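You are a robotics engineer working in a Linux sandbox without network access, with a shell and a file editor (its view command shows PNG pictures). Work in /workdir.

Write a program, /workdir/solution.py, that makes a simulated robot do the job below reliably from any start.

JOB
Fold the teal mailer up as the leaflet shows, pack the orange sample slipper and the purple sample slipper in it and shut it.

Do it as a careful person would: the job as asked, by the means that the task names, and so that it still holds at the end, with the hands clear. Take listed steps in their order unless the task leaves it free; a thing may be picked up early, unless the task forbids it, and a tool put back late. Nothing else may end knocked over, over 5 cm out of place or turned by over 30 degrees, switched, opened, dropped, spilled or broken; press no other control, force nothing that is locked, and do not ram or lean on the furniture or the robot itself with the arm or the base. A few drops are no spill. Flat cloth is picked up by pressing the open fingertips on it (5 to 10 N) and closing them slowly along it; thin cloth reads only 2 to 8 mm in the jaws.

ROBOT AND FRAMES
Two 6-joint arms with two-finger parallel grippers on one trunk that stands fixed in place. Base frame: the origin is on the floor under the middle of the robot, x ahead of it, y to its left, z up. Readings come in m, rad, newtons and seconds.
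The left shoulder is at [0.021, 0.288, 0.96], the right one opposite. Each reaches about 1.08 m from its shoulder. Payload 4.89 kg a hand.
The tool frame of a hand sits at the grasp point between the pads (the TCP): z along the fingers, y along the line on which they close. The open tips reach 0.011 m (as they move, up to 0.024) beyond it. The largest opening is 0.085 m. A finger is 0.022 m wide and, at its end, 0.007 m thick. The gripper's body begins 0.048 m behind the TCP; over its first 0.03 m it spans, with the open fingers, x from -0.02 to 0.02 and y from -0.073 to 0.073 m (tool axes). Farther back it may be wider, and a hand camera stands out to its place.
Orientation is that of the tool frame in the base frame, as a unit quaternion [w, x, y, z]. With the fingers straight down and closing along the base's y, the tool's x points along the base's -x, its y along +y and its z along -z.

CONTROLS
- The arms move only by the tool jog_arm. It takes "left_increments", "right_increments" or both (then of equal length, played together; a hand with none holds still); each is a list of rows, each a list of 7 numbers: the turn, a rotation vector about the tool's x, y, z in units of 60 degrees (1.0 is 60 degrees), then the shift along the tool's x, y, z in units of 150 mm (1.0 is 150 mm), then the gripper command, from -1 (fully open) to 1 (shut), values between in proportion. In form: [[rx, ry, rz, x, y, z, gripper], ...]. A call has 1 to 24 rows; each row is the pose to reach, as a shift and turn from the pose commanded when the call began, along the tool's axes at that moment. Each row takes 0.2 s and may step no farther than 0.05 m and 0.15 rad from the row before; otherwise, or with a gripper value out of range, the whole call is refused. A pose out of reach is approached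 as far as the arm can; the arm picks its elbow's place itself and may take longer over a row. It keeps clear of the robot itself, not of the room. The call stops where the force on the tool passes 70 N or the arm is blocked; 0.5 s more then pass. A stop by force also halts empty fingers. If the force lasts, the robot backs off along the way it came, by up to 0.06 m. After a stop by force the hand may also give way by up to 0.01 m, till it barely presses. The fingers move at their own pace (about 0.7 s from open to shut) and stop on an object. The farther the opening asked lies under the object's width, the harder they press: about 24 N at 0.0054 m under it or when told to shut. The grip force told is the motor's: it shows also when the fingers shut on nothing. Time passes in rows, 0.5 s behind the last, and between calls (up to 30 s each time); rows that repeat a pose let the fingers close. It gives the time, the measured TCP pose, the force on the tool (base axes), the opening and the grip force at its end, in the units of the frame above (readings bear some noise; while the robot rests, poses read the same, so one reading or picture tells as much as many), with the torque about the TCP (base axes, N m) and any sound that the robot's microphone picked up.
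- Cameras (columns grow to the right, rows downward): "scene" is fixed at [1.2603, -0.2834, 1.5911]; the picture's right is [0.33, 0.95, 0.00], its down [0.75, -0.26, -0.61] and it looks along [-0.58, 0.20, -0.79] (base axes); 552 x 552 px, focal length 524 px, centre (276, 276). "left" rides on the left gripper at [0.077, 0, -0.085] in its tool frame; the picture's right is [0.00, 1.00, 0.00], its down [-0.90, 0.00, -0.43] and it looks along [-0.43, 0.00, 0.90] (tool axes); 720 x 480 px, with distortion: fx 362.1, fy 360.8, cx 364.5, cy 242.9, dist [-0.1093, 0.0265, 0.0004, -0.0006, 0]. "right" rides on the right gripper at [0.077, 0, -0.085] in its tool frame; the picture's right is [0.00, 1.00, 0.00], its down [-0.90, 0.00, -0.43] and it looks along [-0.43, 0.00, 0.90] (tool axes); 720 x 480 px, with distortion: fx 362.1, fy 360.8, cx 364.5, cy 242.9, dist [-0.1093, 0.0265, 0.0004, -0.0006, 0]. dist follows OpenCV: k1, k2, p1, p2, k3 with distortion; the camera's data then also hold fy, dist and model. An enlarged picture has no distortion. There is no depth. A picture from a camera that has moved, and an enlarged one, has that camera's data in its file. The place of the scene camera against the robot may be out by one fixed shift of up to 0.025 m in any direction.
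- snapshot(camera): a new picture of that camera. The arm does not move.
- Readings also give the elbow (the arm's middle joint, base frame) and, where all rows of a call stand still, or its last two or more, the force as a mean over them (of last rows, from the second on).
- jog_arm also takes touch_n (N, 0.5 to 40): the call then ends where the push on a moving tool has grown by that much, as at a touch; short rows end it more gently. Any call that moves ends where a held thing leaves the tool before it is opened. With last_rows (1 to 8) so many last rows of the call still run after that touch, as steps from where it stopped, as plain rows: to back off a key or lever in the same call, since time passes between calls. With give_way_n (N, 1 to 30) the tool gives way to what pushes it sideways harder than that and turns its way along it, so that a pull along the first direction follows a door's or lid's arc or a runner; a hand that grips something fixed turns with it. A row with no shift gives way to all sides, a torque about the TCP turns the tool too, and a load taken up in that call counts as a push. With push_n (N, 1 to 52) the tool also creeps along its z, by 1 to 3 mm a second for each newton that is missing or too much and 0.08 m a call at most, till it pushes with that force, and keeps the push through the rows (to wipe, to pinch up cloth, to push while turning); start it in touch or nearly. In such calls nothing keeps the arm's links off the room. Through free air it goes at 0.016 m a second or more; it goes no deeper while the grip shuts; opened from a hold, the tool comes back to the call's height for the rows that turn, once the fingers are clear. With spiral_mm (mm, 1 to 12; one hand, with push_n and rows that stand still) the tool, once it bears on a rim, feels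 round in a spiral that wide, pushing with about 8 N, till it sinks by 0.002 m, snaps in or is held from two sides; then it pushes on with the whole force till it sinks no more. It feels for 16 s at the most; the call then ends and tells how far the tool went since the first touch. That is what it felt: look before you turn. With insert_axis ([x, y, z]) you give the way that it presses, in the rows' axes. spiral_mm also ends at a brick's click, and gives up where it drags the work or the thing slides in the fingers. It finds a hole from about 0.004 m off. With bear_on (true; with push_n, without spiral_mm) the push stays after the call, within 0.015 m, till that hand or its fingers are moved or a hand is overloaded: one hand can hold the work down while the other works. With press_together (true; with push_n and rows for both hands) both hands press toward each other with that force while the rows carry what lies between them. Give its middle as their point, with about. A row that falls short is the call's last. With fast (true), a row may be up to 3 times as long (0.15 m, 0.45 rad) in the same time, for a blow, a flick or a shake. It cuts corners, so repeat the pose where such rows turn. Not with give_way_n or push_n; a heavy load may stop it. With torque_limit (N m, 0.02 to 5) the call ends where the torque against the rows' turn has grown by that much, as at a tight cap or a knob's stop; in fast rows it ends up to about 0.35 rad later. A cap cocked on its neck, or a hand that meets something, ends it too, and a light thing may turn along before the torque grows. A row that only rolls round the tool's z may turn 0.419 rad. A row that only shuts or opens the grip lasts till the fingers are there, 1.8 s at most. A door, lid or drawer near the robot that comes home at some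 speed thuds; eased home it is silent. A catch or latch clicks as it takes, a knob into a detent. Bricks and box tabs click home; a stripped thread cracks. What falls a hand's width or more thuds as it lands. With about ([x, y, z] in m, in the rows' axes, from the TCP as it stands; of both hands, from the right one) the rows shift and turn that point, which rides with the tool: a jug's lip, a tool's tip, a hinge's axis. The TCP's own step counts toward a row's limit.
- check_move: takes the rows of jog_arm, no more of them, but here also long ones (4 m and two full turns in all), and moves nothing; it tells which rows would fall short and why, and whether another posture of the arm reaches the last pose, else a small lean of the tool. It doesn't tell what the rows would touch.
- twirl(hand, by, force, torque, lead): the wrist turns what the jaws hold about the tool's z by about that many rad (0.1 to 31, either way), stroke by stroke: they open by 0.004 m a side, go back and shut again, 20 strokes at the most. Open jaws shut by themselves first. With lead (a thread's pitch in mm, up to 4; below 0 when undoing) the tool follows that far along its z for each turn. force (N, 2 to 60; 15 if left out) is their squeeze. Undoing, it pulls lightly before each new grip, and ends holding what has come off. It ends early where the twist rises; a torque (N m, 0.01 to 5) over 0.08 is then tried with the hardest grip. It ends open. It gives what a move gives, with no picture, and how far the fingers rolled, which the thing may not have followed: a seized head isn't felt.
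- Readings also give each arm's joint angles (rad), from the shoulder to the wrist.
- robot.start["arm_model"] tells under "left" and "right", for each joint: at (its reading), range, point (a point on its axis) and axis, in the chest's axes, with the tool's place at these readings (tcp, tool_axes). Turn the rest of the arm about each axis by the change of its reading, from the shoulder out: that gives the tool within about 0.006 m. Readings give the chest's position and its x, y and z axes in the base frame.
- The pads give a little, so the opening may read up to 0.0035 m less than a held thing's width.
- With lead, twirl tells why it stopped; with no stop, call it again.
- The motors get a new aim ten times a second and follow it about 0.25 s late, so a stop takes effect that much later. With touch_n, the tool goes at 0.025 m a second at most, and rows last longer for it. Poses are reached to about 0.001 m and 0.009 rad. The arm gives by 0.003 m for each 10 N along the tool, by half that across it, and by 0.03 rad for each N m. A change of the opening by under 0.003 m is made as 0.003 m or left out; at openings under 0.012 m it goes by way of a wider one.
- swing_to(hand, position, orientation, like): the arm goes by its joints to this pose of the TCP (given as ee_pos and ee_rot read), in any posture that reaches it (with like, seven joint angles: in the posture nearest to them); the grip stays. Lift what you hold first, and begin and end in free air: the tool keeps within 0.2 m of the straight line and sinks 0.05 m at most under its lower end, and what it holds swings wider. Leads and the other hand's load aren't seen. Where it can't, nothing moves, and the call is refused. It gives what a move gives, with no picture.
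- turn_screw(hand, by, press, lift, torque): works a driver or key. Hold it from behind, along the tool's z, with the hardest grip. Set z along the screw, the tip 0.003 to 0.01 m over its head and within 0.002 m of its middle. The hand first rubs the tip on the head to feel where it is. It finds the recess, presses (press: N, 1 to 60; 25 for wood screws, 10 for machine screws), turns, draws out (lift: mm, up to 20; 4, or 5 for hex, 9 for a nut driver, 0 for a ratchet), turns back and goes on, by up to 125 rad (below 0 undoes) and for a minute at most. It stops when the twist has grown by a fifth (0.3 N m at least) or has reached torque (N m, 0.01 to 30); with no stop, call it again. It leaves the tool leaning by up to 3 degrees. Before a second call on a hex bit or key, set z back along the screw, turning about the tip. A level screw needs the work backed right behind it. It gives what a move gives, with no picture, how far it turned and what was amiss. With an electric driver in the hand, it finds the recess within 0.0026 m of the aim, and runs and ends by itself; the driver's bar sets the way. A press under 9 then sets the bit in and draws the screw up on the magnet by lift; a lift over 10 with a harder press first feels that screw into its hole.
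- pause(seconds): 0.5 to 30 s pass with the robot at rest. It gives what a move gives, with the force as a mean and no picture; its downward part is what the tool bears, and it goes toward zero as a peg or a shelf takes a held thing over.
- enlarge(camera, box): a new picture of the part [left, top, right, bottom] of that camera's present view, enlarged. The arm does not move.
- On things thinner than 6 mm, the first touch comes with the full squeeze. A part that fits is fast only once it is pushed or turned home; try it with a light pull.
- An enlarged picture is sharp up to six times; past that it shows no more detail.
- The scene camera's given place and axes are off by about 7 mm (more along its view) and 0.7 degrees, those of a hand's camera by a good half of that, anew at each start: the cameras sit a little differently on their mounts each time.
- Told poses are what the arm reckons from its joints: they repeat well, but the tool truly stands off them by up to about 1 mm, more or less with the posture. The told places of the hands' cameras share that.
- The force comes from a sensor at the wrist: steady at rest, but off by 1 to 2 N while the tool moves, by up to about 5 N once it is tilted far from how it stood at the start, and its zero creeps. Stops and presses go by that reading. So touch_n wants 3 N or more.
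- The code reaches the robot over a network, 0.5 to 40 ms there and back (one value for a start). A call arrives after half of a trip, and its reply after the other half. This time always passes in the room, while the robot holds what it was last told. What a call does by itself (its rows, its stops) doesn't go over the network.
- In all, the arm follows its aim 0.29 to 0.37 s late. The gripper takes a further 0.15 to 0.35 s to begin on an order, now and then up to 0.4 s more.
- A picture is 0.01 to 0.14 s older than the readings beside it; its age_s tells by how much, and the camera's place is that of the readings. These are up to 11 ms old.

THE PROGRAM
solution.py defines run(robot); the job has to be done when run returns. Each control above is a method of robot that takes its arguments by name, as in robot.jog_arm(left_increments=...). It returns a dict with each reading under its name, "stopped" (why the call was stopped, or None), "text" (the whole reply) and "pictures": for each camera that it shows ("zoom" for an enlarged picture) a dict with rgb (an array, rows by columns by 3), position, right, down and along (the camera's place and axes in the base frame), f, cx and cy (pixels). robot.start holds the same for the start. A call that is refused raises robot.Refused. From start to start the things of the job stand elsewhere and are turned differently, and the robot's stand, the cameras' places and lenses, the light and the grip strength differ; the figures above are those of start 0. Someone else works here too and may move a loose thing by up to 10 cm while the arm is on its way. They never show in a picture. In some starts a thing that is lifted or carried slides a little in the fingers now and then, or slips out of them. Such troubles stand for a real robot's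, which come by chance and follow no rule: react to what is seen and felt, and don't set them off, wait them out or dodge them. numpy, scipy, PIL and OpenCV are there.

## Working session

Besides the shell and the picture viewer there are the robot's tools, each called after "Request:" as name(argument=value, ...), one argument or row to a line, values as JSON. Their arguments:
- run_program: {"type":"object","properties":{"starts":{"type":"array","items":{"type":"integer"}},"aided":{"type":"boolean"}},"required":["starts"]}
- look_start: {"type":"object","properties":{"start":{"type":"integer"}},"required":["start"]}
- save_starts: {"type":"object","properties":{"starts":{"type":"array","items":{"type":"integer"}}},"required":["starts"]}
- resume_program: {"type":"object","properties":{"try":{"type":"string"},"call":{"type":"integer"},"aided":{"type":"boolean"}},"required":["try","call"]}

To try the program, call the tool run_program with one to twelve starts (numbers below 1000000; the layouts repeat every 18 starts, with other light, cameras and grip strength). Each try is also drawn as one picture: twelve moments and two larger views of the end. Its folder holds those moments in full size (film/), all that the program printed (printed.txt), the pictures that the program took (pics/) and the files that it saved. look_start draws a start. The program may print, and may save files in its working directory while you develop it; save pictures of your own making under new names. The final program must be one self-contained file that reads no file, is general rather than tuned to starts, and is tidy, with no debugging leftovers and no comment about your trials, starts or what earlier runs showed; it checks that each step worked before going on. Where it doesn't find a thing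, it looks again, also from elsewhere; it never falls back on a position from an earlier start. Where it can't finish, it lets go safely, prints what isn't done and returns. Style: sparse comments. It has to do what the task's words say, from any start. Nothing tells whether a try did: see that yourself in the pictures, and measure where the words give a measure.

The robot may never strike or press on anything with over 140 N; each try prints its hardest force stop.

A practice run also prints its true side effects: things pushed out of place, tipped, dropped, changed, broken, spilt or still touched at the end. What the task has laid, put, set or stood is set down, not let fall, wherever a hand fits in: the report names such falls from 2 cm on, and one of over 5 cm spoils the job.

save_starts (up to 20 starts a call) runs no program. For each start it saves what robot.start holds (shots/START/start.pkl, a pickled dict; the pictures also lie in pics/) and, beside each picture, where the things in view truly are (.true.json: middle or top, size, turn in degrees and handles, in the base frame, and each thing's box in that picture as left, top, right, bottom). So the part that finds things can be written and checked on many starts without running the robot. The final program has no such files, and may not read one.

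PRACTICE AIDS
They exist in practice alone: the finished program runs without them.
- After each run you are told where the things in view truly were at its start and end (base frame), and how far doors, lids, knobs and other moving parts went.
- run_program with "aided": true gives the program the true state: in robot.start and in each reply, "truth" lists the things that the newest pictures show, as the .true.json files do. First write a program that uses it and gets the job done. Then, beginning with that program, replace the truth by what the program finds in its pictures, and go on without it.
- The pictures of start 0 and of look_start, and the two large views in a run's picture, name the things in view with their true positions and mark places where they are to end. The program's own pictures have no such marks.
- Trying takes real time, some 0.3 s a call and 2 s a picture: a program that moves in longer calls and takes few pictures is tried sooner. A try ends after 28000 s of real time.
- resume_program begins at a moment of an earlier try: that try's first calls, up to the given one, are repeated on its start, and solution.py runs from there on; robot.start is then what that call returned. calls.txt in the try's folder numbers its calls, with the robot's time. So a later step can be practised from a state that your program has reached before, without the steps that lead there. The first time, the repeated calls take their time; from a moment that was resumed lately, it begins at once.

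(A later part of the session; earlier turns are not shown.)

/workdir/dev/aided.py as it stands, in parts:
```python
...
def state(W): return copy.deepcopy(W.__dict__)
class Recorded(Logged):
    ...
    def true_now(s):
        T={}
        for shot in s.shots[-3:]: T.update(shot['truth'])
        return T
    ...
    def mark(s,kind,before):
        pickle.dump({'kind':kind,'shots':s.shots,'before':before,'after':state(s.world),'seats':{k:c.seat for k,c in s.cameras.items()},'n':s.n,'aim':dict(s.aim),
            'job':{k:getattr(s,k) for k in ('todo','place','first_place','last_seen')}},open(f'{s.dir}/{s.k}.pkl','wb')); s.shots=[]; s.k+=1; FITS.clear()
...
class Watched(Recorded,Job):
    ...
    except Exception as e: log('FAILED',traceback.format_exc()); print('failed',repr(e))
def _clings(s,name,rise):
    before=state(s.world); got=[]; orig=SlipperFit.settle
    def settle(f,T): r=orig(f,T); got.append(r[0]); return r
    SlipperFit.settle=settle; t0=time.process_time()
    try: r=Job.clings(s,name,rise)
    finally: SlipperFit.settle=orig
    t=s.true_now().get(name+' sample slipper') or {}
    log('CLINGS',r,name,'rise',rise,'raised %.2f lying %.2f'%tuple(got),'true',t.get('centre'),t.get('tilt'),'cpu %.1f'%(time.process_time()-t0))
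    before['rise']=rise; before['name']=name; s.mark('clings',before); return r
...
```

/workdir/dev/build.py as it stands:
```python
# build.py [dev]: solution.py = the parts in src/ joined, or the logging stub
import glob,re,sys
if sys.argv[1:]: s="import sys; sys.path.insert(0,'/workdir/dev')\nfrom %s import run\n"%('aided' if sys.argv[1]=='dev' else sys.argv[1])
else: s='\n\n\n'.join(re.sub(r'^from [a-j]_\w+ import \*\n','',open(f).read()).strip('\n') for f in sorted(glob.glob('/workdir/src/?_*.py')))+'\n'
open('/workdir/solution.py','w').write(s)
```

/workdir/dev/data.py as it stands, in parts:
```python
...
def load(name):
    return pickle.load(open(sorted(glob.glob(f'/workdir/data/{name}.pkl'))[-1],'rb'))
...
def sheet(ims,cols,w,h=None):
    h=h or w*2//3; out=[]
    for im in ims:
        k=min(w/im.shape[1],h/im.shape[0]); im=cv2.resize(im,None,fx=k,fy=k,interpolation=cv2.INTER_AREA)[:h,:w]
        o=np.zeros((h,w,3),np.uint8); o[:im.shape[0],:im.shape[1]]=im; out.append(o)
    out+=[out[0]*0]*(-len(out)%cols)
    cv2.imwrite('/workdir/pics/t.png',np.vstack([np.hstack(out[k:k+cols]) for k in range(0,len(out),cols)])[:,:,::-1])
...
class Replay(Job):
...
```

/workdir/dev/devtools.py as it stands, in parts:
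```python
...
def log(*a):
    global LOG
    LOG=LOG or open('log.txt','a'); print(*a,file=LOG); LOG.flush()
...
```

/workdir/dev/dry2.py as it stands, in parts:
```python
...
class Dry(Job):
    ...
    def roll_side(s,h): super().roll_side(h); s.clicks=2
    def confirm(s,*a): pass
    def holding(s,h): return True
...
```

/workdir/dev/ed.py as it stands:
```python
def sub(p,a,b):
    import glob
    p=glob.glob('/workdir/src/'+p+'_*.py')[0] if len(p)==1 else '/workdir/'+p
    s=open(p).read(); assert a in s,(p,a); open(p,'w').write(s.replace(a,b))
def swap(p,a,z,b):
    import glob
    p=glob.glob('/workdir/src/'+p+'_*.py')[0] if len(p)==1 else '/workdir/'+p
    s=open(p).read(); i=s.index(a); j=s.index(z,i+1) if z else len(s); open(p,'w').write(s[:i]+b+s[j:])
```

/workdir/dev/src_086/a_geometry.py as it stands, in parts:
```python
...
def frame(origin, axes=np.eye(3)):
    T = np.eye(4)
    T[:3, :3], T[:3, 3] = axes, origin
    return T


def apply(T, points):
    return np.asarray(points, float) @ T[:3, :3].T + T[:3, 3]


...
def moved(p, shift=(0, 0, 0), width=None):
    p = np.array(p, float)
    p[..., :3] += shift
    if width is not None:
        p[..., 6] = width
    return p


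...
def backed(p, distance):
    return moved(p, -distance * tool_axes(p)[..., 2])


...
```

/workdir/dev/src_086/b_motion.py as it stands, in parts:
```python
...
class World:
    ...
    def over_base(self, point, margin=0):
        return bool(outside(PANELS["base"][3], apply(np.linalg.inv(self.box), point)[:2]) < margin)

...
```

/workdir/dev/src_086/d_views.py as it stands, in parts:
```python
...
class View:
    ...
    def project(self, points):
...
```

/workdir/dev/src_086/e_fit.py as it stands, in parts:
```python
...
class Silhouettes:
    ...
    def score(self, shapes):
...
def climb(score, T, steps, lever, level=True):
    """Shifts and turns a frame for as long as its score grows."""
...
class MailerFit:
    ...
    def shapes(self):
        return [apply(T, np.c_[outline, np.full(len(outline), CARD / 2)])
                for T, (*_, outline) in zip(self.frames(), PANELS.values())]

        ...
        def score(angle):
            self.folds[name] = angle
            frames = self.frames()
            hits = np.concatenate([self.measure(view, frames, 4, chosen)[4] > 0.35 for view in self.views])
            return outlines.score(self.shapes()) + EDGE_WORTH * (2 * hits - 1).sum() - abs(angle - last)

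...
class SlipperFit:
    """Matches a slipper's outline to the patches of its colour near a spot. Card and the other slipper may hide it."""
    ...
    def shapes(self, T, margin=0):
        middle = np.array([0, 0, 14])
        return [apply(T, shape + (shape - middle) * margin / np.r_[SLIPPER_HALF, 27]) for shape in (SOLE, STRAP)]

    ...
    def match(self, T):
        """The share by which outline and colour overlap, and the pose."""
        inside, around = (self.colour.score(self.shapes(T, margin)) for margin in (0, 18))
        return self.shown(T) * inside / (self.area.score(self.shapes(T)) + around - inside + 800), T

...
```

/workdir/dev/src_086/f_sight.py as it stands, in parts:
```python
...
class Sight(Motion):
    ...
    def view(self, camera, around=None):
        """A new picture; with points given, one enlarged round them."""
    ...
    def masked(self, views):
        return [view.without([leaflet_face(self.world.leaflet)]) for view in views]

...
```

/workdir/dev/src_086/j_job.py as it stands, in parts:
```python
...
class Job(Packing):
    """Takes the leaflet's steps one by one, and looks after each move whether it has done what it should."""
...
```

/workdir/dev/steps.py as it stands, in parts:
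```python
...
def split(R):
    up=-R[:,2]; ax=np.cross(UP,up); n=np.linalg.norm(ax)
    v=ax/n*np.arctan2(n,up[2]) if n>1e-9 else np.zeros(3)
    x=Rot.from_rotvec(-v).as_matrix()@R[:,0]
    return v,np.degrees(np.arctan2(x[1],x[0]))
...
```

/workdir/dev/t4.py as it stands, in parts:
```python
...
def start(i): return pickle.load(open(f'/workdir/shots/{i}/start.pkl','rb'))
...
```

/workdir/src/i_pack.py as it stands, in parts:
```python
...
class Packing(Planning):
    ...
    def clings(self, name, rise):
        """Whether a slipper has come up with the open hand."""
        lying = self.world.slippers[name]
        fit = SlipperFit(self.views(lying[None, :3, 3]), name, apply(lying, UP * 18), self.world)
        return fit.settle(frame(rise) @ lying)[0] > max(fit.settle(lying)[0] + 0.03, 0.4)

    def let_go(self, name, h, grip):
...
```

```bash
cd /workdir/dev; cat > t31.py <<'E'
from data import *
def cases(pattern):
    for d in sorted(glob.glob('/workdir/data/'+pattern)):
        S=pickle.load(open(d+'/start.pkl','rb'))
        for f in sorted(glob.glob(d+'/[0-9]*.pkl'),key=lambda f:int(f.split('/')[-1][:-4])):
            D=pickle.load(open(f,'rb'))
            if D['kind'] not in('clings','held'): continue
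            b=Replay({'start':S}); B=dict(D['before']); rise,name=B.pop('rise'),B.pop('name'); b.world.__dict__.update(B)
            for n,c in b.cameras.items(): c.seat=D['seats'][n]
            V=[];rgb=[]
            for b.shot in D['shots'][-3:]: V.append(b.view(b.shot['camera'])); rgb.append(b.rgb)
            b.aim=D['aim']; T={}
            for s in D['shots'][-3:]: T.update(s['truth'])
            yield f[14:-4],D['kind'],b,b.masked(V),rgb,name,rise,T.get(name+' sample slipper')
if __name__=='__main__':
    ims=[]
    for tag,kind,b,V,rgb,name,rise,t in cases(sys.argv[1]):
        L=b.world.slippers[name]; print(tag,t['centre'],t['tilt'])
        for views in (V,V[:1],V[1:2],V[2:]):
            fit=SlipperFit(views,name,apply(L,UP*18),b.world); r=[fit.settle(T) for T in (frame(rise)@L,L)]
            free=[fit.match(climb(fit.score,T,(8,4,2,1),50,False)) for _,T in r]
            print('  ',[(round(o,2),round(fit.score(T))) for o,T in r],[(round(o,2),round(fit.score(T)),round(apply(T,UP*20)[2]),round(np.degrees(np.arccos(T[2,2]-1e-9)))) for o,T in free])
            if views is V: R=r
        for v,im in zip(V,rgb):
            im=(im*(0.5+0.5*v.layers['clear'][...,None])).astype(np.uint8)
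            for (o,T),c in zip(R,((255,0,0),(0,255,0))):
                for s in fit.shapes(T): cv2.polylines(im,[cv2.convexHull(v.project(s).astype(np.int32))],True,c,1)
            ims.append(im)
    sheet(ims,3,520)
E
python3 t31.py '094*'
```

```text
094_start232/0 [0.449, -0.048, 0.8] 21
   [(0.71, 3569), (0.68, 2715)] [(0.81, 4723, 800, 21), (0.65, 3623, 787, 18)]
   [(0.64, 1919), (0.0, 1238)] [(0.75, 2311, 801, 11), (0.76, 2327, 791, 26)]
   [(0.78, 2272), (0.73, 2165)] [(0.78, 2283, 793, 5), (0.73, 2167, 763, 1)]
   [(0.0, 477), (0.0, 150)] [(0.0, 477, 793, 0), (0.0, 150, 763, 0)]
094_start232/1 [0.453, -0.044, 0.764] 0
   [(0.61, 1537), (0.74, 2271)] [(0.74, 2254, 768, 7), (0.74, 2279, 763, 1)]
   [(0.0, 432), (0.0, 544)] [(0.0, 528, 791, 18), (0.0, 547, 763, 2)]
   [(0.75, 1939), (0.76, 1990)] [(0.75, 1939, 793, 0), (0.76, 1994, 763, 2)]
   [(0.0, 150), (0.0, 150)] [(0.0, 150, 793, 0), (0.0, 150, 763, 0)]
```

View /workdir/pics/t.png

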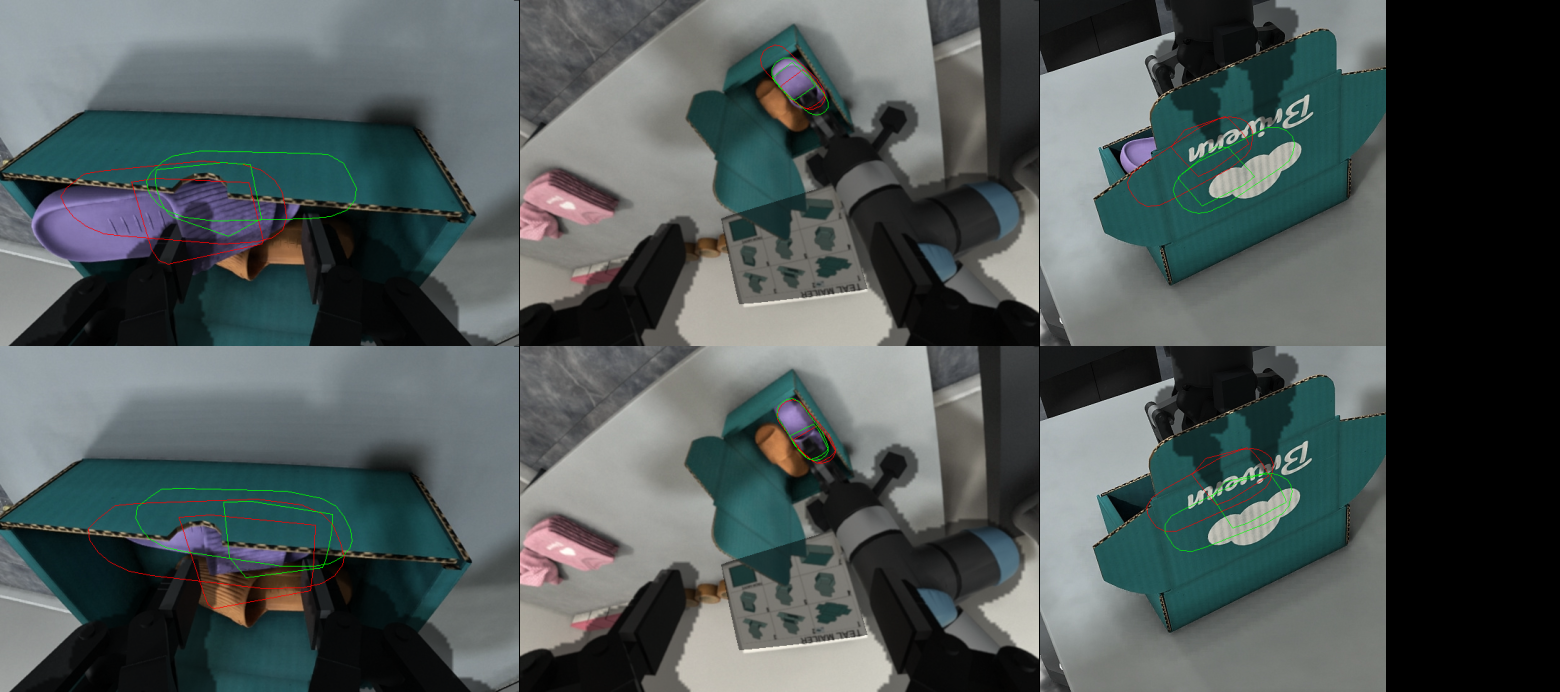

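```bash
cd /workdir/dev; python3 - <<'E'
from ed import *
sub('i','''        return fit.settle(frame(rise) @ lying)[0] > max(fit.settle(lying)[0] + 0.03, 0.4)
''','''        low = climb(fit.score, lying, (8, 4, 2, 1), 50)
        high = climb(fit.score, frame(rise) @ lying, (8, 4, 2, 1), 50, False)
        return fit.score(high) > fit.score(low) + 400 and (high - low)[2, 3] > rise[2] / 2
''')
swap('dev/aided.py','def _clings',None,'''def _clings(s,name,rise):
    before=state(s.world); r=Job.clings(s,name,rise)
    t=s.true_now().get(name+' sample slipper') or {}
    log('CLINGS',r,name,'rise',rise,'true',t.get('centre'),t.get('tilt'))
    before['rise']=rise; before['name']=name; s.mark('clings',before); return r
Watched.clings=_clings
''')
E
cat > s_held.py <<'E'
import aided
from aided import *
class T(Watched):
    def let_go(s,name,h,grip):
        down=s.aim[h]; s.go(h,backed(moved(down,UP*6),25),step=10,rest=1)
        before=state(s.world); before['rise']=s.aim[h][:3]-down[:3]; before['name']=name
        s.views(s.world.slippers[name][None,:3,3]); s.mark('held',before)
        s.go(h,moved(down,UP*6),down,step=5,touch_n=4)
        super().let_go(name,h,grip)
def run(robot): aided.run(robot,T)
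E
cat > t32.py <<'E'
from t31 import *
for tag,kind,b,V,rgb,name,rise,t in cases(sys.argv[1]):
    L=b.world.slippers[name]; fit=SlipperFit(V,name,apply(L,UP*18),b.world)
    low=climb(fit.score,L,(8,4,2,1),50); high=climb(fit.score,frame(rise)@L,(8,4,2,1),50,False)
    g,up=fit.score(high)-fit.score(low),(high-low)[2,3]; yes=g>400 and up>rise[2]/2
    true=t and round(t['centre'][2]*1000-apply(L,UP*21.5)[2])
    print(tag[9:],kind,'box' if b.world.over_base(L[:3,3]) else 'tab','rise %.0f gain %.0f up %.0f true'%(rise[2],g,up),true,t and t['tilt'],'YES'*bool(yes),'WRONG'*bool(t and yes!=(true>12)))
E
python3 t32.py '094*'; sed -i 's/    def confirm(s,\*a): pass/    def confirm(s,*a): pass\n    def clings(s,*a): return False/' dry2.py; python3 build.py s_held
```

```text
232/0 clings box rise 30 gain 2037 up 41 true 36 21 YES 
232/1 clings box rise 30 gain 5 up 2 true 0 0  
```

Request:
run_program(
  starts=[236,238,240,243,245,247,250,251],
  aided=true,
)

```text
start 236: the program ran to its end; ended at 107 s after 61 calls; force stops 0; side effects: gift box is still touched; picture: runs/095_start236/film.png
truly, at the start (base frame, m): teal mailer middle [0.733, 0.081, 0.741], turned 28.0 degrees; orange sample slipper middle [0.35, 0.03, 0.761], turned 21.0 degrees; teal mailer inside top [0.731, 0.084, 0.743], turned 28.0 degrees; purple sample slipper middle [1.052, 0.111, 0.761], turned 29.0 degrees; mailer leaflet middle [0.745, 0.487, 0.873], turned -5.0 degrees; teal mailer left front ear middle [0.667, -0.067, 0.741], turned to -0.0 degrees (shut 90.0, open 0.0); teal mailer left inner wall middle [0.553, -0.016, 0.741], turned to 0.0 degrees (shut 90.0, open 0.0); teal mailer left wall top middle [0.584, 0.001, 0.741], turned to 0.0 degrees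 (shut 90.0, open 0.0); teal mailer left outer wall middle [0.615, 0.018, 0.741], turned to 0.0 degrees (shut 90.0, open 0.0); teal mailer tuck flap middle [0.595, 0.339, 0.741], turned to -0.0 degrees (shut 90.0, open 0.0); teal mailer right lid wing middle [0.74, 0.311, 0.741], turned to 0.0 degrees (shut 90.0, open 0.0); teal mailer lid middle [0.64, 0.256, 0.741], turned to -0.0 degrees (shut 90.0, open 0.0); teal mailer front wall middle [0.78, -0.007, 0.741], turned to 0.0 degrees (shut 90.0, open 0.0); teal mailer right back ear middle [0.8, 0.228, 0.741], turned to 0.0 degrees (shut 90.0, open 0.0); teal mailer left back ear middle [0.574, 0.108, 0.741], turned to 0.0 degrees (shut 90.0, open 0.0); teal mailer back wall middle [0.686, 0.169, 0.741], turned to -0.0 degrees (shut 90.0, open 0.0)
truly, at the end (base frame, m): teal mailer middle [0.733, 0.081, 0.741], turned 28.0 degrees; orange sample slipper middle [0.35, 0.03, 0.761], turned 21.0 degrees; teal mailer inside top [0.731, 0.085, 0.743], turned 28.0 degrees; purple sample slipper middle [1.052, 0.111, 0.761], turned 29.0 degrees; teal mailer back wall middle [0.686, 0.17, 0.741], turned to 0.0 degrees (shut 90.0, open 0.0); teal mailer front wall middle [0.764, 0.024, 0.774], turned to 94.4 degrees (shut 90.0, open 0.0); teal mailer right front ear middle [0.88, 0.063, 0.774], turned to -42.5 degrees (shut 90.0, open 0.0); teal mailer left outer wall middle [0.616, 0.018, 0.741], turned to 0.0 degrees (shut 90.0, open 0.0); teal mailer left back ear middle [0.574, 0.108, 0.741], turned to 0.0 degrees (shut 90.0, open 0.0); teal mailer left wall top middle [0.584, 0.001, 0.742], turned to -0.0 degrees (shut 90.0, open 0.0); teal mailer left front ear middle [0.669, -0.051, 0.774], turned to -42.5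 degrees (shut 90.0, open 0.0); teal mailer right outer wall middle [0.851, 0.145, 0.742], turned to 0.0 degrees (shut 90.0, open 0.0); teal mailer right back ear middle [0.799, 0.229, 0.742], turned to 0.0 degrees (shut 90.0, open 0.0); teal mailer lid middle [0.639, 0.256, 0.741], turned to -0.0 degrees (shut 90.0, open 0.0); teal mailer left lid wing middle [0.538, 0.203, 0.741], turned to 0.0 degrees (shut 90.0, open 0.0); teal mailer left inner wall middle [0.553, -0.016, 0.742], turned to -0.0 degrees (shut 90.0, open 0.0)
truly, parts that move: teal mailer left front ear turns from 90 (shut) to 0 (open) degrees: -0 at the start, -78.9 to -0 on the way, -42.5 at the end; teal mailer left inner wall turns from 90 (shut) to 0 (open) degrees: 0 at the start, 0 to 0 on the way, -0 at the end; teal mailer left wall top turns from 90 (shut) to 0 (open) degrees: 0 at the start, 0 to 0 on the way, -0 at the end; teal mailer left outer wall turns from 90 (shut) to 0 (open) degrees: 0 at the start, 0 to 0 on the way, 0 at the end; teal mailer tuck flap turns from 90 (shut) to 0 (open) degrees: -0 at the start, -0 to -0 on the way, -0 at the end; teal mailer right lid wing turns from 90 (shut) to 0 (open) degrees: 0 at the start, 0 to 0 on the way, 0 at the end; teal mailer lid turns from 90 (shut) to 0 (open) degrees: -0 at the start, -0 to -0 on the way, -0 at the end; teal mailer front wall turns from 90 (shut) to 0 (open) degrees: 0 at the start, 0 to 162.1 on the way, 94.4 at the end
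failed TypeError("T.let_go() missing 2 required positional arguments: 'h' and 'grip'")

start 238: the program ran to its end; ended at 129 s after 88 calls; force stops 0; side effects: gift box is still touched; picture: runs/095_start238/film.png
truly, at the start (base frame, m): teal mailer middle [0.698, 0.018, 0.741], turned -5.0 degrees; orange sample slipper middle [0.366, -0.021, 0.761], turned -50.0 degrees; teal mailer inside top [0.698, 0.022, 0.743], turned -5.0 degrees; purple sample slipper middle [0.955, 0.184, 0.761], turned -9.0 degrees; teal mailer left front ear middle [0.562, -0.071, 0.741], turned to -0.0 degrees (shut 90.0, open 0.0); mailer leaflet middle [0.656, 0.509, 0.873], turned 12.0 degrees; teal mailer front wall middle [0.69, -0.082, 0.741], turned to 0.0 degrees (shut 90.0, open 0.0); teal mailer left lid wing middle [0.6, 0.226, 0.741], turned to 0.0 degrees (shut 90.0, open 0.0); teal mailer tuck flap middle [0.721, 0.31, 0.741], turned to -0.0 degrees (shut 90.0, open 0.0); teal mailer left outer wall middle [0.565, 0.028, 0.741], turned to 0.0 degrees (shut 90.0, open 0.0); teal mailer left wall top middle [0.529, 0.031, 0.741], turned to 0.0 degrees (shut 90.0, open 0.0); teal mailer lid middle [0.713, 0.215, 0.741], turned to -0.0 degrees (shut 90.0, open 0.0); teal mailer left inner wall middle [0.494, 0.034, 0.741], turned to 0.0 degrees (shut 90.0, open 0.0); teal mailer left back ear middle [0.578, 0.126, 0.741], turned to 0.0 degrees (shut 90.0, open 0.0); teal mailer right front ear middle [0.817, -0.091, 0.741], turned to -0.0 degrees (shut 90.0, open 0.0); teal mailer back wall middle [0.706, 0.117, 0.741], turned to -0.0 degrees (shut 90.0, open 0.0)
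truly, at the end (base frame, m): teal mailer middle [0.698, 0.02, 0.741], turned -4.0 degrees; orange sample slipper middle [0.327, 0.014, 0.761], turned 6.0 degrees; teal mailer inside top [0.698, 0.024, 0.743], turned -4.0 degrees; purple sample slipper middle [0.955, 0.184, 0.761], turned -9.0 degrees; teal mailer back wall middle [0.705, 0.12, 0.741], turned to 0.0 degrees (shut 90.0, open 0.0); teal mailer front wall middle [0.694, -0.045, 0.774], turned to 93.9 degrees (shut 90.0, open 0.0); teal mailer right front ear middle [0.812, -0.074, 0.774], turned to -42.3 degrees (shut 90.0, open 0.0); teal mailer left outer wall middle [0.565, 0.029, 0.742], turned to 0.0 degrees (shut 90.0, open 0.0); teal mailer left back ear middle [0.577, 0.127, 0.742], turned to 0.0 degrees (shut 90.0, open 0.0); teal mailer left wall top middle [0.529, 0.031, 0.742], turned to -0.0 degrees (shut 90.0, open 0.0); teal mailer left front ear middle [0.573, -0.058, 0.774], turned to -42.3 degrees (shut 90.0, open 0.0); teal mailer right outer wall middle [0.831, 0.011, 0.742], turned to 0.0 degrees (shut 90.0, open 0.0); teal mailer right back ear middle [0.832, 0.11, 0.742], turned to 0.0 degrees (shut 90.0, open 0.0); teal mailer lid middle [0.711, 0.218, 0.741], turned to -0.0 degrees (shut 90.0, open 0.0); teal mailer left lid wing middle [0.598, 0.227, 0.742], turned to 0.0 degrees (shut 90.0, open 0.0); teal mailer left inner wall middle [0.494, 0.033, 0.742], turned to -0.0 degrees (shut 90.0, open 0.0)
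truly, parts that move: teal mailer left front ear turns from 90 (shut) to 0 (open) degrees: -0 at the start, -78.9 to -0 on the way, -42.3 at the end; teal mailer front wall turns from 90 (shut) to 0 (open) degrees: 0 at the start, 0 to 162.2 on the way, 93.9 at the end; teal mailer left lid wing turns from 90 (shut) to 0 (open) degrees: 0 at the start, 0 to 0 on the way, 0 at the end; teal mailer tuck flap turns from 90 (shut) to 0 (open) degrees: -0 at the start, -0 to -0 on the way, -0 at the end; teal mailer left outer wall turns from 90 (shut) to 0 (open) degrees: 0 at the start, 0 to 0 on the way, 0 at the end; teal mailer left wall top turns from 90 (shut) to 0 (open) degrees: 0 at the start, 0 to 0 on the way, -0 at the end; teal mailer lid turns from 90 (shut) to 0 (open) degrees: -0 at the start, -0 to -0 on the way, -0 at the end; teal mailer left inner wall turns from 90 (shut) to 0 (open) degrees: 0 at the start, 0 to 0 on the way, -0 at the end
failed TypeError("T.let_go() missing 2 required positional arguments: 'h' and 'grip'")

start 240: the program ran to its end; ended at 98 s after 62 calls; force stops 0; side effects: gift box is still touched; picture: runs/095_start240/film.png
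truly, at the start (base frame, m): teal mailer middle [0.746, -0.161, 0.741], turned -43.0 degrees; orange sample slipper middle [0.459, 0.104, 0.761], turned -86.0 degrees; teal mailer inside top [0.749, -0.158, 0.743], turned -43.0 degrees; purple sample slipper middle [1.091, -0.156, 0.761], turned 99.0 degrees; teal mailer right front ear middle [0.773, -0.32, 0.741], turned to -0.0 degrees (shut 90.0, open 0.0); teal mailer front wall middle [0.679, -0.234, 0.741], turned to 0.0 degrees (shut 90.0, open 0.0); teal mailer left inner wall middle [0.596, -0.022, 0.741], turned to 0.0 degrees (shut 90.0, open 0.0); teal mailer left wall top middle [0.622, -0.046, 0.741], turned to 0.0 degrees (shut 90.0, open 0.0); teal mailer right outer wall middle [0.844, -0.251, 0.741], turned to 0.0 degrees (shut 90.0, open 0.0); teal mailer right wall top middle [0.871, -0.276, 0.741], turned to 0.0 degrees (shut 90.0, open 0.0); teal mailer left back ear middle [0.719, -0.002, 0.741], turned to 0.0 degrees (shut 90.0, open 0.0); teal mailer right inner wall middle [0.897, -0.3, 0.741], turned to 0.0 degrees (shut 90.0, open 0.0); teal mailer left outer wall middle [0.648, -0.071, 0.741], turned to 0.0 degrees (shut 90.0, open 0.0); teal mailer left front ear middle [0.585, -0.147, 0.741], turned to -0.0 degrees (shut 90.0, open 0.0); teal mailer left lid wing middle [0.798, 0.063, 0.741], turned to 0.0 degrees (shut 90.0, open 0.0); teal mailer right back ear middle [0.907, -0.175, 0.741], turned to 0.0 degrees (shut 90.0, open 0.0)
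truly, at the end (base frame, m): teal mailer middle [0.725, -0.161, 0.741], turned -43.0 degrees; orange sample slipper middle [0.637, 0.317, 0.761], turned -131.0 degrees; teal mailer inside top [0.727, -0.158, 0.743], turned -43.0 degrees; purple sample slipper middle [1.091, -0.156, 0.761], turned 99.0 degrees; teal mailer back wall middle [0.793, -0.088, 0.742], turned to 0.0 degrees (shut 90.0, open 0.0); teal mailer left back ear middle [0.698, -0.002, 0.742], turned to 0.0 degrees (shut 90.0, open 0.0); teal mailer right back ear middle [0.886, -0.176, 0.742], turned to 0.0 degrees (shut 90.0, open 0.0); teal mailer left outer wall middle [0.627, -0.071, 0.742], turned to 0.0 degrees (shut 90.0, open 0.0); teal mailer lid middle [0.859, -0.016, 0.742], turned to 0.0 degrees (shut 90.0, open 0.0); teal mailer right outer wall middle [0.823, -0.252, 0.742], turned to 0.0 degrees (shut 90.0, open 0.0); teal mailer front wall middle [0.657, -0.235, 0.742], turned to 0.0 degrees (shut 90.0, open 0.0); teal mailer left wall top middle [0.6, -0.046, 0.742], turned to 0.0 degrees (shut 90.0, open 0.0); teal mailer right wall top middle [0.849, -0.276, 0.742], turned to -0.0 degrees (shut 90.0, open 0.0); teal mailer left lid wing middle [0.777, 0.063, 0.742], turned to 0.0 degrees (shut 90.0, open 0.0); teal mailer right lid wing middle [0.944, -0.092, 0.742], turned to 0.0 degrees (shut 90.0, open 0.0); teal mailer left front ear middle [0.564, -0.147, 0.742], turned to 0.0 degrees (shut 90.0, open 0.0)
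truly, parts that move: teal mailer right front ear turns from 90 (shut) to 0 (open) degrees: -0 at the start, -0 to -0 on the way, -0 at the end; teal mailer front wall turns from 90 (shut) to 0 (open) degrees: 0 at the start, 0 to 0 on the way, 0 at the end; teal mailer left inner wall turns from 90 (shut) to 0 (open) degrees: 0 at the start, 0 to 0 on the way, -0 at the end; teal mailer left wall top turns from 90 (shut) to 0 (open) degrees: 0 at the start, 0 to 0 on the way, 0 at the end; teal mailer right outer wall turns from 90 (shut) to 0 (open) degrees: 0 at the start, 0 to 0 on the way, 0 at the end; teal mailer right wall top turns from 90 (shut) to 0 (open) degrees: 0 at the start, 0 to 0 on the way, -0 at the end; teal mailer left back ear turns from 90 (shut) to 0 (open) degrees: 0 at the start, 0 to 0 on the way, 0 at the end; teal mailer right inner wall turns from 90 (shut) to 0 (open) degrees: 0 at the start, 0 to 0 on the way, 0 at the end
failed TypeError("T.let_go() missing 2 required positional arguments: 'h' and 'grip'")

start 243: the program ran to its end; ended at 96 s after 63 calls; force stops 0; side effects: gift box is still touched; gift box back is still touched; picture: runs/095_start243/film.png
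truly, at the start (base frame, m): teal mailer middle [0.831, 0.201, 0.741], turned 61.0 degrees; orange sample slipper middle [0.461, 0.15, 0.761], turned -39.0 degrees; teal mailer inside top [0.828, 0.203, 0.743], turned 61.0 degrees; purple sample slipper middle [1.103, 0.227, 0.761], turned -4.0 degrees; mailer leaflet middle [0.779, 0.593, 0.873], turned 0.0 degrees; teal mailer tuck flap middle [0.576, 0.345, 0.741], turned to -0.0 degrees (shut 90.0, open 0.0); teal mailer right lid wing middle [0.713, 0.399, 0.741], turned to 0.0 degrees (shut 90.0, open 0.0); teal mailer lid middle [0.658, 0.299, 0.741], turned to 0.0 degrees (shut 90.0, open 0.0); teal mailer left inner wall middle [0.731, 0.023, 0.741], turned to 0.0 degrees (shut 90.0, open 0.0); teal mailer right back ear middle [0.808, 0.361, 0.741], turned to 0.0 degrees (shut 90.0, open 0.0); teal mailer back wall middle [0.744, 0.251, 0.741], turned to -0.0 degrees (shut 90.0, open 0.0); teal mailer left wall top middle [0.748, 0.054, 0.741], turned to 0.0 degrees (shut 90.0, open 0.0); teal mailer left lid wing middle [0.601, 0.2, 0.741], turned to 0.0 degrees (shut 90.0, open 0.0); teal mailer left back ear middle [0.682, 0.138, 0.741], turned to 0.0 degrees (shut 90.0, open 0.0); teal mailer left outer wall middle [0.766, 0.085, 0.741], turned to 0.0 degrees (shut 90.0, open 0.0); teal mailer right outer wall middle [0.897, 0.318, 0.741], turned to 0.0 degrees (shut 90.0, open 0.0)
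truly, at the end (base frame, m): teal mailer middle [0.679, 0.097, 0.742], turned 58.0 degrees; orange sample slipper middle [0.41, 0.414, 0.761], turned -43.0 degrees; teal mailer inside top [0.676, 0.099, 0.743], turned 58.0 degrees; purple sample slipper middle [1.103, 0.227, 0.761], turned -4.0 degrees; teal mailer back wall middle [0.594, 0.151, 0.741], turned to 0.0 degrees (shut 90.0, open 0.0); teal mailer left back ear middle [0.528, 0.042, 0.742], turned to 0.1 degrees (shut 90.0, open 0.0); teal mailer left outer wall middle [0.608, -0.016, 0.742], turned to 0.0 degrees (shut 90.0, open 0.0); teal mailer lid middle [0.511, 0.203, 0.741], turned to 0.0 degrees (shut 90.0, open 0.0); teal mailer left lid wing middle [0.449, 0.107, 0.742], turned to 0.0 degrees (shut 90.0, open 0.0); teal mailer left wall top middle [0.589, -0.046, 0.742], turned to -0.0 degrees (shut 90.0, open 0.0); teal mailer right back ear middle [0.664, 0.258, 0.742], turned to 0.1 degrees (shut 90.0, open 0.0); teal mailer front wall middle [0.764, 0.044, 0.742], turned to -0.0 degrees (shut 90.0, open 0.0); teal mailer right outer wall middle [0.75, 0.21, 0.742], turned to 0.1 degrees (shut 90.0, open 0.0); teal mailer left inner wall middle [0.57, -0.076, 0.742], turned to -0.0 degrees (shut 90.0, open 0.0); teal mailer right lid wing middle [0.571, 0.3, 0.742], turned to 0.0 degrees (shut 90.0, open 0.0); teal mailer left front ear middle [0.695, -0.064, 0.742], turned to -0.0 degrees (shut 90.0, open 0.0)
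truly, parts that move: teal mailer tuck flap turns from 90 (shut) to 0 (open) degrees: -0 at the start, -0 to -0 on the way, -0 at the end; teal mailer right lid wing turns from 90 (shut) to 0 (open) degrees: 0 at the start, 0 to 0 on the way, 0 at the end; teal mailer lid turns from 90 (shut) to 0 (open) degrees: 0 at the start, 0 to 0 on the way, 0 at the end; teal mailer left inner wall turns from 90 (shut) to 0 (open) degrees: 0 at the start, 0 to 0 on the way, -0 at the end; teal mailer right back ear turns from 90 (shut) to 0 (open) degrees: 0 at the start, 0 to 0.1 on the way, 0.1 at the end; teal mailer back wall turns from 90 (shut) to 0 (open) degrees: -0 at the start, -0 to -0 on the way, 0 at the end; teal mailer left wall top turns from 90 (shut) to 0 (open) degrees: 0 at the start, 0 to 0 on the way, -0 at the end; teal mailer left lid wing turns from 90 (shut) to 0 (open) degrees: 0 at the start, 0 to 0 on the way, 0 at the end
failed TypeError("T.let_go() missing 2 required positional arguments: 'h' and 'grip'")

start 245: the program ran to its end; ended at 134 s after 85 calls; force stops 0; side effects: gift box is still touched; picture: runs/095_start245/film.png
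truly, at the start (base frame, m): teal mailer middle [0.716, -0.053, 0.741], turned 5.0 degrees; orange sample slipper middle [0.396, 0.114, 0.761], turned -58.0 degrees; teal mailer inside top [0.716, -0.05, 0.743], turned 5.0 degrees; purple sample slipper middle [0.952, 0.162, 0.761], turned -20.0 degrees; mailer leaflet middle [0.709, 0.435, 0.873], turned 4.0 degrees; teal mailer left front ear middle [0.598, -0.163, 0.741], turned to -0.0 degrees (shut 90.0, open 0.0); teal mailer front wall middle [0.725, -0.153, 0.741], turned to 0.0 degrees (shut 90.0, open 0.0); teal mailer tuck flap middle [0.691, 0.239, 0.741], turned to -0.0 degrees (shut 90.0, open 0.0); teal mailer left outer wall middle [0.583, -0.065, 0.741], turned to 0.0 degrees (shut 90.0, open 0.0); teal mailer right front ear middle [0.852, -0.141, 0.741], turned to -0.0 degrees (shut 90.0, open 0.0); teal mailer left wall top middle [0.548, -0.068, 0.741], turned to 0.0 degrees (shut 90.0, open 0.0); teal mailer left lid wing middle [0.585, 0.136, 0.741], turned to 0.0 degrees (shut 90.0, open 0.0); teal mailer lid middle [0.699, 0.144, 0.741], turned to -0.0 degrees (shut 90.0, open 0.0); teal mailer left inner wall middle [0.513, -0.071, 0.741], turned to 0.0 degrees (shut 90.0, open 0.0); teal mailer right outer wall middle [0.849, -0.042, 0.741], turned to 0.0 degrees (shut 90.0, open 0.0); teal mailer right lid wing middle [0.812, 0.156, 0.741], turned to 0.0 degrees (shut 90.0, open 0.0)
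truly, at the end (base frame, m): teal mailer middle [0.717, -0.052, 0.741], turned 5.0 degrees; orange sample slipper middle [0.322, 0.101, 0.761], turned 2.0 degrees; teal mailer inside top [0.717, -0.048, 0.743], turned 5.0 degrees; purple sample slipper middle [0.952, 0.162, 0.761], turned -20.0 degrees; teal mailer back wall middle [0.708, 0.047, 0.741], turned to 0.0 degrees (shut 90.0, open 0.0); teal mailer front wall middle [0.723, -0.118, 0.774], turned to 93.2 degrees (shut 90.0, open 0.0); teal mailer right front ear middle [0.845, -0.126, 0.774], turned to -41.5 degrees (shut 90.0, open 0.0); teal mailer left outer wall middle [0.584, -0.065, 0.741], turned to 0.0 degrees (shut 90.0, open 0.0); teal mailer left back ear middle [0.58, 0.034, 0.741], turned to 0.0 degrees (shut 90.0, open 0.0); teal mailer left wall top middle [0.549, -0.069, 0.742], turned to -0.0 degrees (shut 90.0, open 0.0); teal mailer right outer wall middle [0.85, -0.04, 0.742], turned to 0.0 degrees (shut 90.0, open 0.0); teal mailer left front ear middle [0.606, -0.149, 0.774], turned to -41.5 degrees (shut 90.0, open 0.0); teal mailer right back ear middle [0.835, 0.058, 0.742], turned to 0.0 degrees (shut 90.0, open 0.0); teal mailer lid middle [0.698, 0.145, 0.741], turned to -0.0 degrees (shut 90.0, open 0.0); teal mailer left lid wing middle [0.585, 0.136, 0.741], turned to 0.0 degrees (shut 90.0, open 0.0); teal mailer left inner wall middle [0.513, -0.072, 0.742], turned to -0.0 degrees (shut 90.0, open 0.0)
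truly, parts that move: teal mailer left front ear turns from 90 (shut) to 0 (open) degrees: -0 at the start, -78.9 to -0 on the way, -41.5 at the end; teal mailer front wall turns from 90 (shut) to 0 (open) degrees: 0 at the start, 0 to 162 on the way, 93.2 at the end; teal mailer tuck flap turns from 90 (shut) to 0 (open) degrees: -0 at the start, -0 to -0 on the way, -0 at the end; teal mailer left outer wall turns from 90 (shut) to 0 (open) degrees: 0 at the start, 0 to 0 on the way, 0 at the end; teal mailer right front ear turns from 90 (shut) to 0 (open) degrees: -0 at the start, -78.9 to -0 on the way, -41.5 at the end; teal mailer left wall top turns from 90 (shut) to 0 (open) degrees: 0 at the start, 0 to 0 on the way, -0 at the end; teal mailer left lid wing turns from 90 (shut) to 0 (open) degrees: 0 at the start, 0 to 0 on the way, 0 at the end; teal mailer lid turns from 90 (shut) to 0 (open) degrees: -0 at the start, -0 to -0 on the way, -0 at the end
failed TypeError("T.let_go() missing 2 required positional arguments: 'h' and 'grip'")

start 247: the program ran to its end; ended at 135 s after 88 calls; force stops 0; side effects: gift box is still touched; picture: runs/095_start247/film.png
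truly, at the start (base frame, m): teal mailer middle [0.779, 0.025, 0.741], turned 13.0 degrees; orange sample slipper middle [0.4, -0.007, 0.761], turned -103.0 degrees; teal mailer inside top [0.778, 0.029, 0.743], turned 13.0 degrees; purple sample slipper middle [1.065, 0.185, 0.761], turned 26.0 degrees; teal mailer left lid wing middle [0.624, 0.195, 0.741], turned to 0.0 degrees (shut 90.0, open 0.0); teal mailer left back ear middle [0.633, 0.093, 0.741], turned to 0.0 degrees (shut 90.0, open 0.0); teal mailer lid middle [0.736, 0.219, 0.741], turned to -0.0 degrees (shut 90.0, open 0.0); teal mailer tuck flap middle [0.715, 0.311, 0.741], turned to -0.0 degrees (shut 90.0, open 0.0); teal mailer left inner wall middle [0.58, -0.02, 0.741], turned to 0.0 degrees (shut 90.0, open 0.0); teal mailer left wall top middle [0.614, -0.012, 0.741], turned to 0.0 degrees (shut 90.0, open 0.0); teal mailer left outer wall middle [0.649, -0.004, 0.741], turned to 0.0 degrees (shut 90.0, open 0.0); teal mailer back wall middle [0.757, 0.123, 0.741], turned to -0.0 degrees (shut 90.0, open 0.0); teal mailer left front ear middle [0.676, -0.099, 0.741], turned to -0.0 degrees (shut 90.0, open 0.0); mailer leaflet middle [0.713, 0.483, 0.873], turned -1.0 degrees; teal mailer front wall middle [0.801, -0.072, 0.741], turned to 0.0 degrees (shut 90.0, open 0.0); teal mailer right lid wing middle [0.847, 0.245, 0.741], turned to 0.0 degrees (shut 90.0, open 0.0)
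truly, at the end (base frame, m): teal mailer middle [0.779, 0.026, 0.741], turned 13.0 degrees; orange sample slipper middle [0.346, 0.266, 0.761], turned 1.0 degrees; teal mailer inside top [0.779, 0.03, 0.743], turned 13.0 degrees; purple sample slipper middle [1.065, 0.185, 0.761], turned 26.0 degrees; teal mailer back wall middle [0.757, 0.123, 0.741], turned to 0.0 degrees (shut 90.0, open 0.0); teal mailer front wall middle [0.794, -0.038, 0.774], turned to 94.4 degrees (shut 90.0, open 0.0); teal mailer right front ear middle [0.915, -0.031, 0.774], turned to -42.6 degrees (shut 90.0, open 0.0); teal mailer left outer wall middle [0.649, -0.004, 0.741], turned to 0.0 degrees (shut 90.0, open 0.0); teal mailer left back ear middle [0.633, 0.093, 0.741], turned to 0.0 degrees (shut 90.0, open 0.0); teal mailer left wall top middle [0.614, -0.012, 0.742], turned to -0.0 degrees (shut 90.0, open 0.0); teal mailer left front ear middle [0.682, -0.085, 0.774], turned to -42.6 degrees (shut 90.0, open 0.0); teal mailer right outer wall middle [0.91, 0.056, 0.742], turned to 0.0 degrees (shut 90.0, open 0.0); teal mailer right back ear middle [0.882, 0.151, 0.742], turned to 0.0 degrees (shut 90.0, open 0.0); teal mailer lid middle [0.735, 0.219, 0.741], turned to -0.0 degrees (shut 90.0, open 0.0); teal mailer left lid wing middle [0.624, 0.195, 0.741], turned to 0.0 degrees (shut 90.0, open 0.0); teal mailer left inner wall middle [0.58, -0.02, 0.742], turned to -0.0 degrees (shut 90.0, open 0.0)
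truly, parts that move: teal mailer left lid wing turns from 90 (shut) to 0 (open) degrees: 0 at the start, 0 to 0 on the way, 0 at the end; teal mailer left back ear turns from 90 (shut) to 0 (open) degrees: 0 at the start, 0 to 0 on the way, 0 at the end; teal mailer lid turns from 90 (shut) to 0 (open) degrees: -0 at the start, -0 to -0 on the way, -0 at the end; teal mailer tuck flap turns from 90 (shut) to 0 (open) degrees: -0 at the start, -0 to -0 on the way, 0 at the end; teal mailer left inner wall turns from 90 (shut) to 0 (open) degrees: 0 at the start, 0 to 0 on the way, -0 at the end; teal mailer left wall top turns from 90 (shut) to 0 (open) degrees: 0 at the start, 0 to 0 on the way, -0 at the end; teal mailer left outer wall turns from 90 (shut) to 0 (open) degrees: 0 at the start, 0 to 0 on the way, 0 at the end; teal mailer back wall turns from 90 (shut) to 0 (open) degrees: -0 at the start, -0 to -0 on the way, 0 at the end
failed TypeError("T.let_go() missing 2 required positional arguments: 'h' and 'grip'")

start 250: the program ran to its end; ended at 134 s after 86 calls; force stops 0; side effects: gift box is still touched; picture: runs/095_start250/film.png
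truly, at the start (base frame, m): teal mailer middle [0.693, -0.048, 0.741], turned 56.0 degrees; orange sample slipper middle [0.363, 0.027, 0.761], turned -125.0 degrees; teal mailer inside top [0.69, -0.046, 0.743], turned 56.0 degrees; purple sample slipper middle [0.947, -0.03, 0.761], turned -10.0 degrees; teal mailer left inner wall middle [0.578, -0.218, 0.741], turned to 0.0 degrees (shut 90.0, open 0.0); teal mailer left wall top middle [0.598, -0.188, 0.741], turned to 0.0 degrees (shut 90.0, open 0.0); teal mailer left outer wall middle [0.618, -0.159, 0.741], turned to 0.0 degrees (shut 90.0, open 0.0); teal mailer left back ear middle [0.54, -0.099, 0.741], turned to 0.0 degrees (shut 90.0, open 0.0); teal mailer left front ear middle [0.703, -0.21, 0.741], turned to -0.0 degrees (shut 90.0, open 0.0); teal mailer right lid wing middle [0.592, 0.158, 0.741], turned to 0.0 degrees (shut 90.0, open 0.0); teal mailer lid middle [0.529, 0.063, 0.741], turned to -0.0 degrees (shut 90.0, open 0.0); teal mailer tuck flap middle [0.451, 0.117, 0.741], turned to 0.0 degrees (shut 90.0, open 0.0); teal mailer left lid wing middle [0.464, -0.03, 0.741], turned to 0.0 degrees (shut 90.0, open 0.0); teal mailer right back ear middle [0.684, 0.113, 0.741], turned to 0.0 degrees (shut 90.0, open 0.0); teal mailer back wall middle [0.61, 0.008, 0.741], turned to -0.0 degrees (shut 90.0, open 0.0); teal mailer front wall middle [0.776, -0.104, 0.741], turned to 0.0 degrees (shut 90.0, open 0.0)
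truly, at the end (base frame, m): teal mailer middle [0.697, -0.05, 0.741], turned 57.0 degrees; orange sample slipper middle [0.308, 0.177, 0.761], turned -6.0 degrees; teal mailer inside top [0.694, -0.047, 0.743], turned 57.0 degrees; purple sample slipper middle [0.947, -0.03, 0.761], turned -10.0 degrees; teal mailer back wall middle [0.613, 0.005, 0.741], turned to 0.0 degrees (shut 90.0, open 0.0); teal mailer front wall middle [0.752, -0.086, 0.774], turned to 92.9 degrees (shut 90.0, open 0.0); teal mailer right front ear middle [0.835, 0.004, 0.774], turned to -41.3 degrees (shut 90.0, open 0.0); teal mailer left back ear middle [0.544, -0.102, 0.741], turned to 0.0 degrees (shut 90.0, open 0.0); teal mailer left outer wall middle [0.624, -0.161, 0.741], turned to 0.0 degrees (shut 90.0, open 0.0); teal mailer right back ear middle [0.685, 0.112, 0.742], turned to 0.0 degrees (shut 90.0, open 0.0); teal mailer right outer wall middle [0.77, 0.062, 0.742], turned to 0.0 degrees (shut 90.0, open 0.0); teal mailer lid middle [0.531, 0.059, 0.741], turned to -0.0 degrees (shut 90.0, open 0.0); teal mailer left wall top middle [0.604, -0.191, 0.742], turned to 0.0 degrees (shut 90.0, open 0.0); teal mailer left front ear middle [0.703, -0.197, 0.774], turned to -41.3 degrees (shut 90.0, open 0.0); teal mailer left lid wing middle [0.468, -0.035, 0.742], turned to 0.0 degrees (shut 90.0, open 0.0); teal mailer right wall top middle [0.79, 0.092, 0.742], turned to -0.0 degrees (shut 90.0, open 0.0)
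truly, parts that move: teal mailer left inner wall turns from 90 (shut) to 0 (open) degrees: 0 at the start, 0 to 0 on the way, 0 at the end; teal mailer left wall top turns from 90 (shut) to 0 (open) degrees: 0 at the start, 0 to 0 on the way, 0 at the end; teal mailer left outer wall turns from 90 (shut) to 0 (open) degrees: 0 at the start, 0 to 0 on the way, 0 at the end; teal mailer left back ear turns from 90 (shut) to 0 (open) degrees: 0 at the start, 0 to 0 on the way, 0 at the end; teal mailer left front ear turns from 90 (shut) to 0 (open) degrees: -0 at the start, -78.9 to -0 on the way, -41.3 at the end; teal mailer right lid wing turns from 90 (shut) to 0 (open) degrees: 0 at the start, 0 to 0 on the way, 0 at the end; teal mailer lid turns from 90 (shut) to 0 (open) degrees: -0 at the start, -0 to -0 on the way, -0 at the end; teal mailer tuck flap turns from 90 (shut) to 0 (open) degrees: 0 at the start, 0 to 0 on the way, 0 at the end
failed TypeError("T.let_go() missing 2 required positional arguments: 'h' and 'grip'")

start 251: the program ran to its end; ended at 97 s after 63 calls; force stops 0; side effects: gift box is still touched; gift box back is still touched; picture: runs/095_start251/film.png
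truly, at the start (base frame, m): teal mailer middle [0.802, -0.006, 0.741], turned 41.0 degrees; orange sample slipper middle [0.399, -0.01, 0.761], turned -145.0 degrees; teal mailer inside top [0.799, -0.003, 0.743], turned 41.0 degrees; purple sample slipper middle [1.039, -0.03, 0.761], turned -7.0 degrees; teal mailer tuck flap middle [0.61, 0.216, 0.741], turned to -0.0 degrees (shut 90.0, open 0.0); teal mailer lid middle [0.672, 0.144, 0.741], turned to 0.0 degrees (shut 90.0, open 0.0); mailer leaflet middle [0.719, 0.472, 0.873], turned 1.0 degrees; teal mailer right lid wing middle [0.757, 0.22, 0.741], turned to 0.0 degrees (shut 90.0, open 0.0); teal mailer left lid wing middle [0.585, 0.071, 0.741], turned to 0.0 degrees (shut 90.0, open 0.0); teal mailer left front ear middle [0.769, -0.164, 0.741], turned to -0.0 degrees (shut 90.0, open 0.0); teal mailer back wall middle [0.736, 0.07, 0.741], turned to -0.0 degrees (shut 90.0, open 0.0); teal mailer left inner wall middle [0.647, -0.14, 0.741], turned to 0.0 degrees (shut 90.0, open 0.0); teal mailer left wall top middle [0.673, -0.117, 0.741], turned to 0.0 degrees (shut 90.0, open 0.0); teal mailer right back ear middle [0.834, 0.152, 0.741], turned to 0.0 degrees (shut 90.0, open 0.0); teal mailer left back ear middle [0.64, -0.015, 0.741], turned to 0.0 degrees (shut 90.0, open 0.0); teal mailer left outer wall middle [0.701, -0.093, 0.741], turned to 0.0 degrees (shut 90.0, open 0.0)
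truly, at the end (base frame, m): teal mailer middle [0.755, -0.006, 0.742], turned 40.0 degrees; orange sample slipper middle [0.279, 0.004, 0.761], turned -1.0 degrees; teal mailer inside top [0.753, -0.003, 0.743], turned 40.0 degrees; purple sample slipper middle [1.039, -0.03, 0.761], turned -7.0 degrees; teal mailer back wall middle [0.69, 0.07, 0.742], turned to 0.0 degrees (shut 90.0, open 0.0); teal mailer left back ear middle [0.594, -0.014, 0.742], turned to 0.1 degrees (shut 90.0, open 0.0); teal mailer lid middle [0.627, 0.145, 0.742], turned to -0.0 degrees (shut 90.0, open 0.0); teal mailer right back ear middle [0.789, 0.152, 0.742], turned to 0.1 degrees (shut 90.0, open 0.0); teal mailer left outer wall middle [0.654, -0.093, 0.742], turned to 0.0 degrees (shut 90.0, open 0.0); teal mailer right outer wall middle [0.857, 0.08, 0.742], turned to 0.0 degrees (shut 90.0, open 0.0); teal mailer front wall middle [0.82, -0.082, 0.742], turned to -0.0 degrees (shut 90.0, open 0.0); teal mailer left lid wing middle [0.539, 0.072, 0.742], turned to 0.0 degrees (shut 90.0, open 0.0); teal mailer left wall top middle [0.626, -0.116, 0.742], turned to -0.0 degrees (shut 90.0, open 0.0); teal mailer right lid wing middle [0.713, 0.22, 0.742], turned to 0.0 degrees (shut 90.0, open 0.0); teal mailer right wall top middle [0.884, 0.103, 0.742], turned to -0.0 degrees (shut 90.0, open 0.0); teal mailer left front ear middle [0.722, -0.164, 0.742], turned to -0.0 degrees (shut 90.0, open 0.0)
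truly, parts that move: teal mailer tuck flap turns from 90 (shut) to 0 (open) degrees: -0 at the start, -0 to -0 on the way, -0 at the end; teal mailer lid turns from 90 (shut) to 0 (open) degrees: 0 at the start, 0 to 0 on the way, -0 at the end; teal mailer right lid wing turns from 90 (shut) to 0 (open) degrees: 0 at the start, 0 to 0 on the way, 0 at the end; teal mailer left lid wing turns from 90 (shut) to 0 (open) degrees: 0 at the start, 0 to 0 on the way, 0 at the end; teal mailer left front ear turns from 90 (shut) to 0 (open) degrees: -0 at the start, -0 to -0 on the way, -0 at the end; teal mailer back wall turns from 90 (shut) to 0 (open) degrees: -0 at the start, -0 to -0 on the way, 0 at the end; teal mailer left inner wall turns from 90 (shut) to 0 (open) degrees: 0 at the start, 0 to 0 on the way, -0 at the end; teal mailer left wall top turns from 90 (shut) to 0 (open) degrees: 0 at the start, 0 to 0 on the way, -0 at the end
failed TypeError("T.let_go() missing 2 required positional arguments: 'h' and 'grip'")
```

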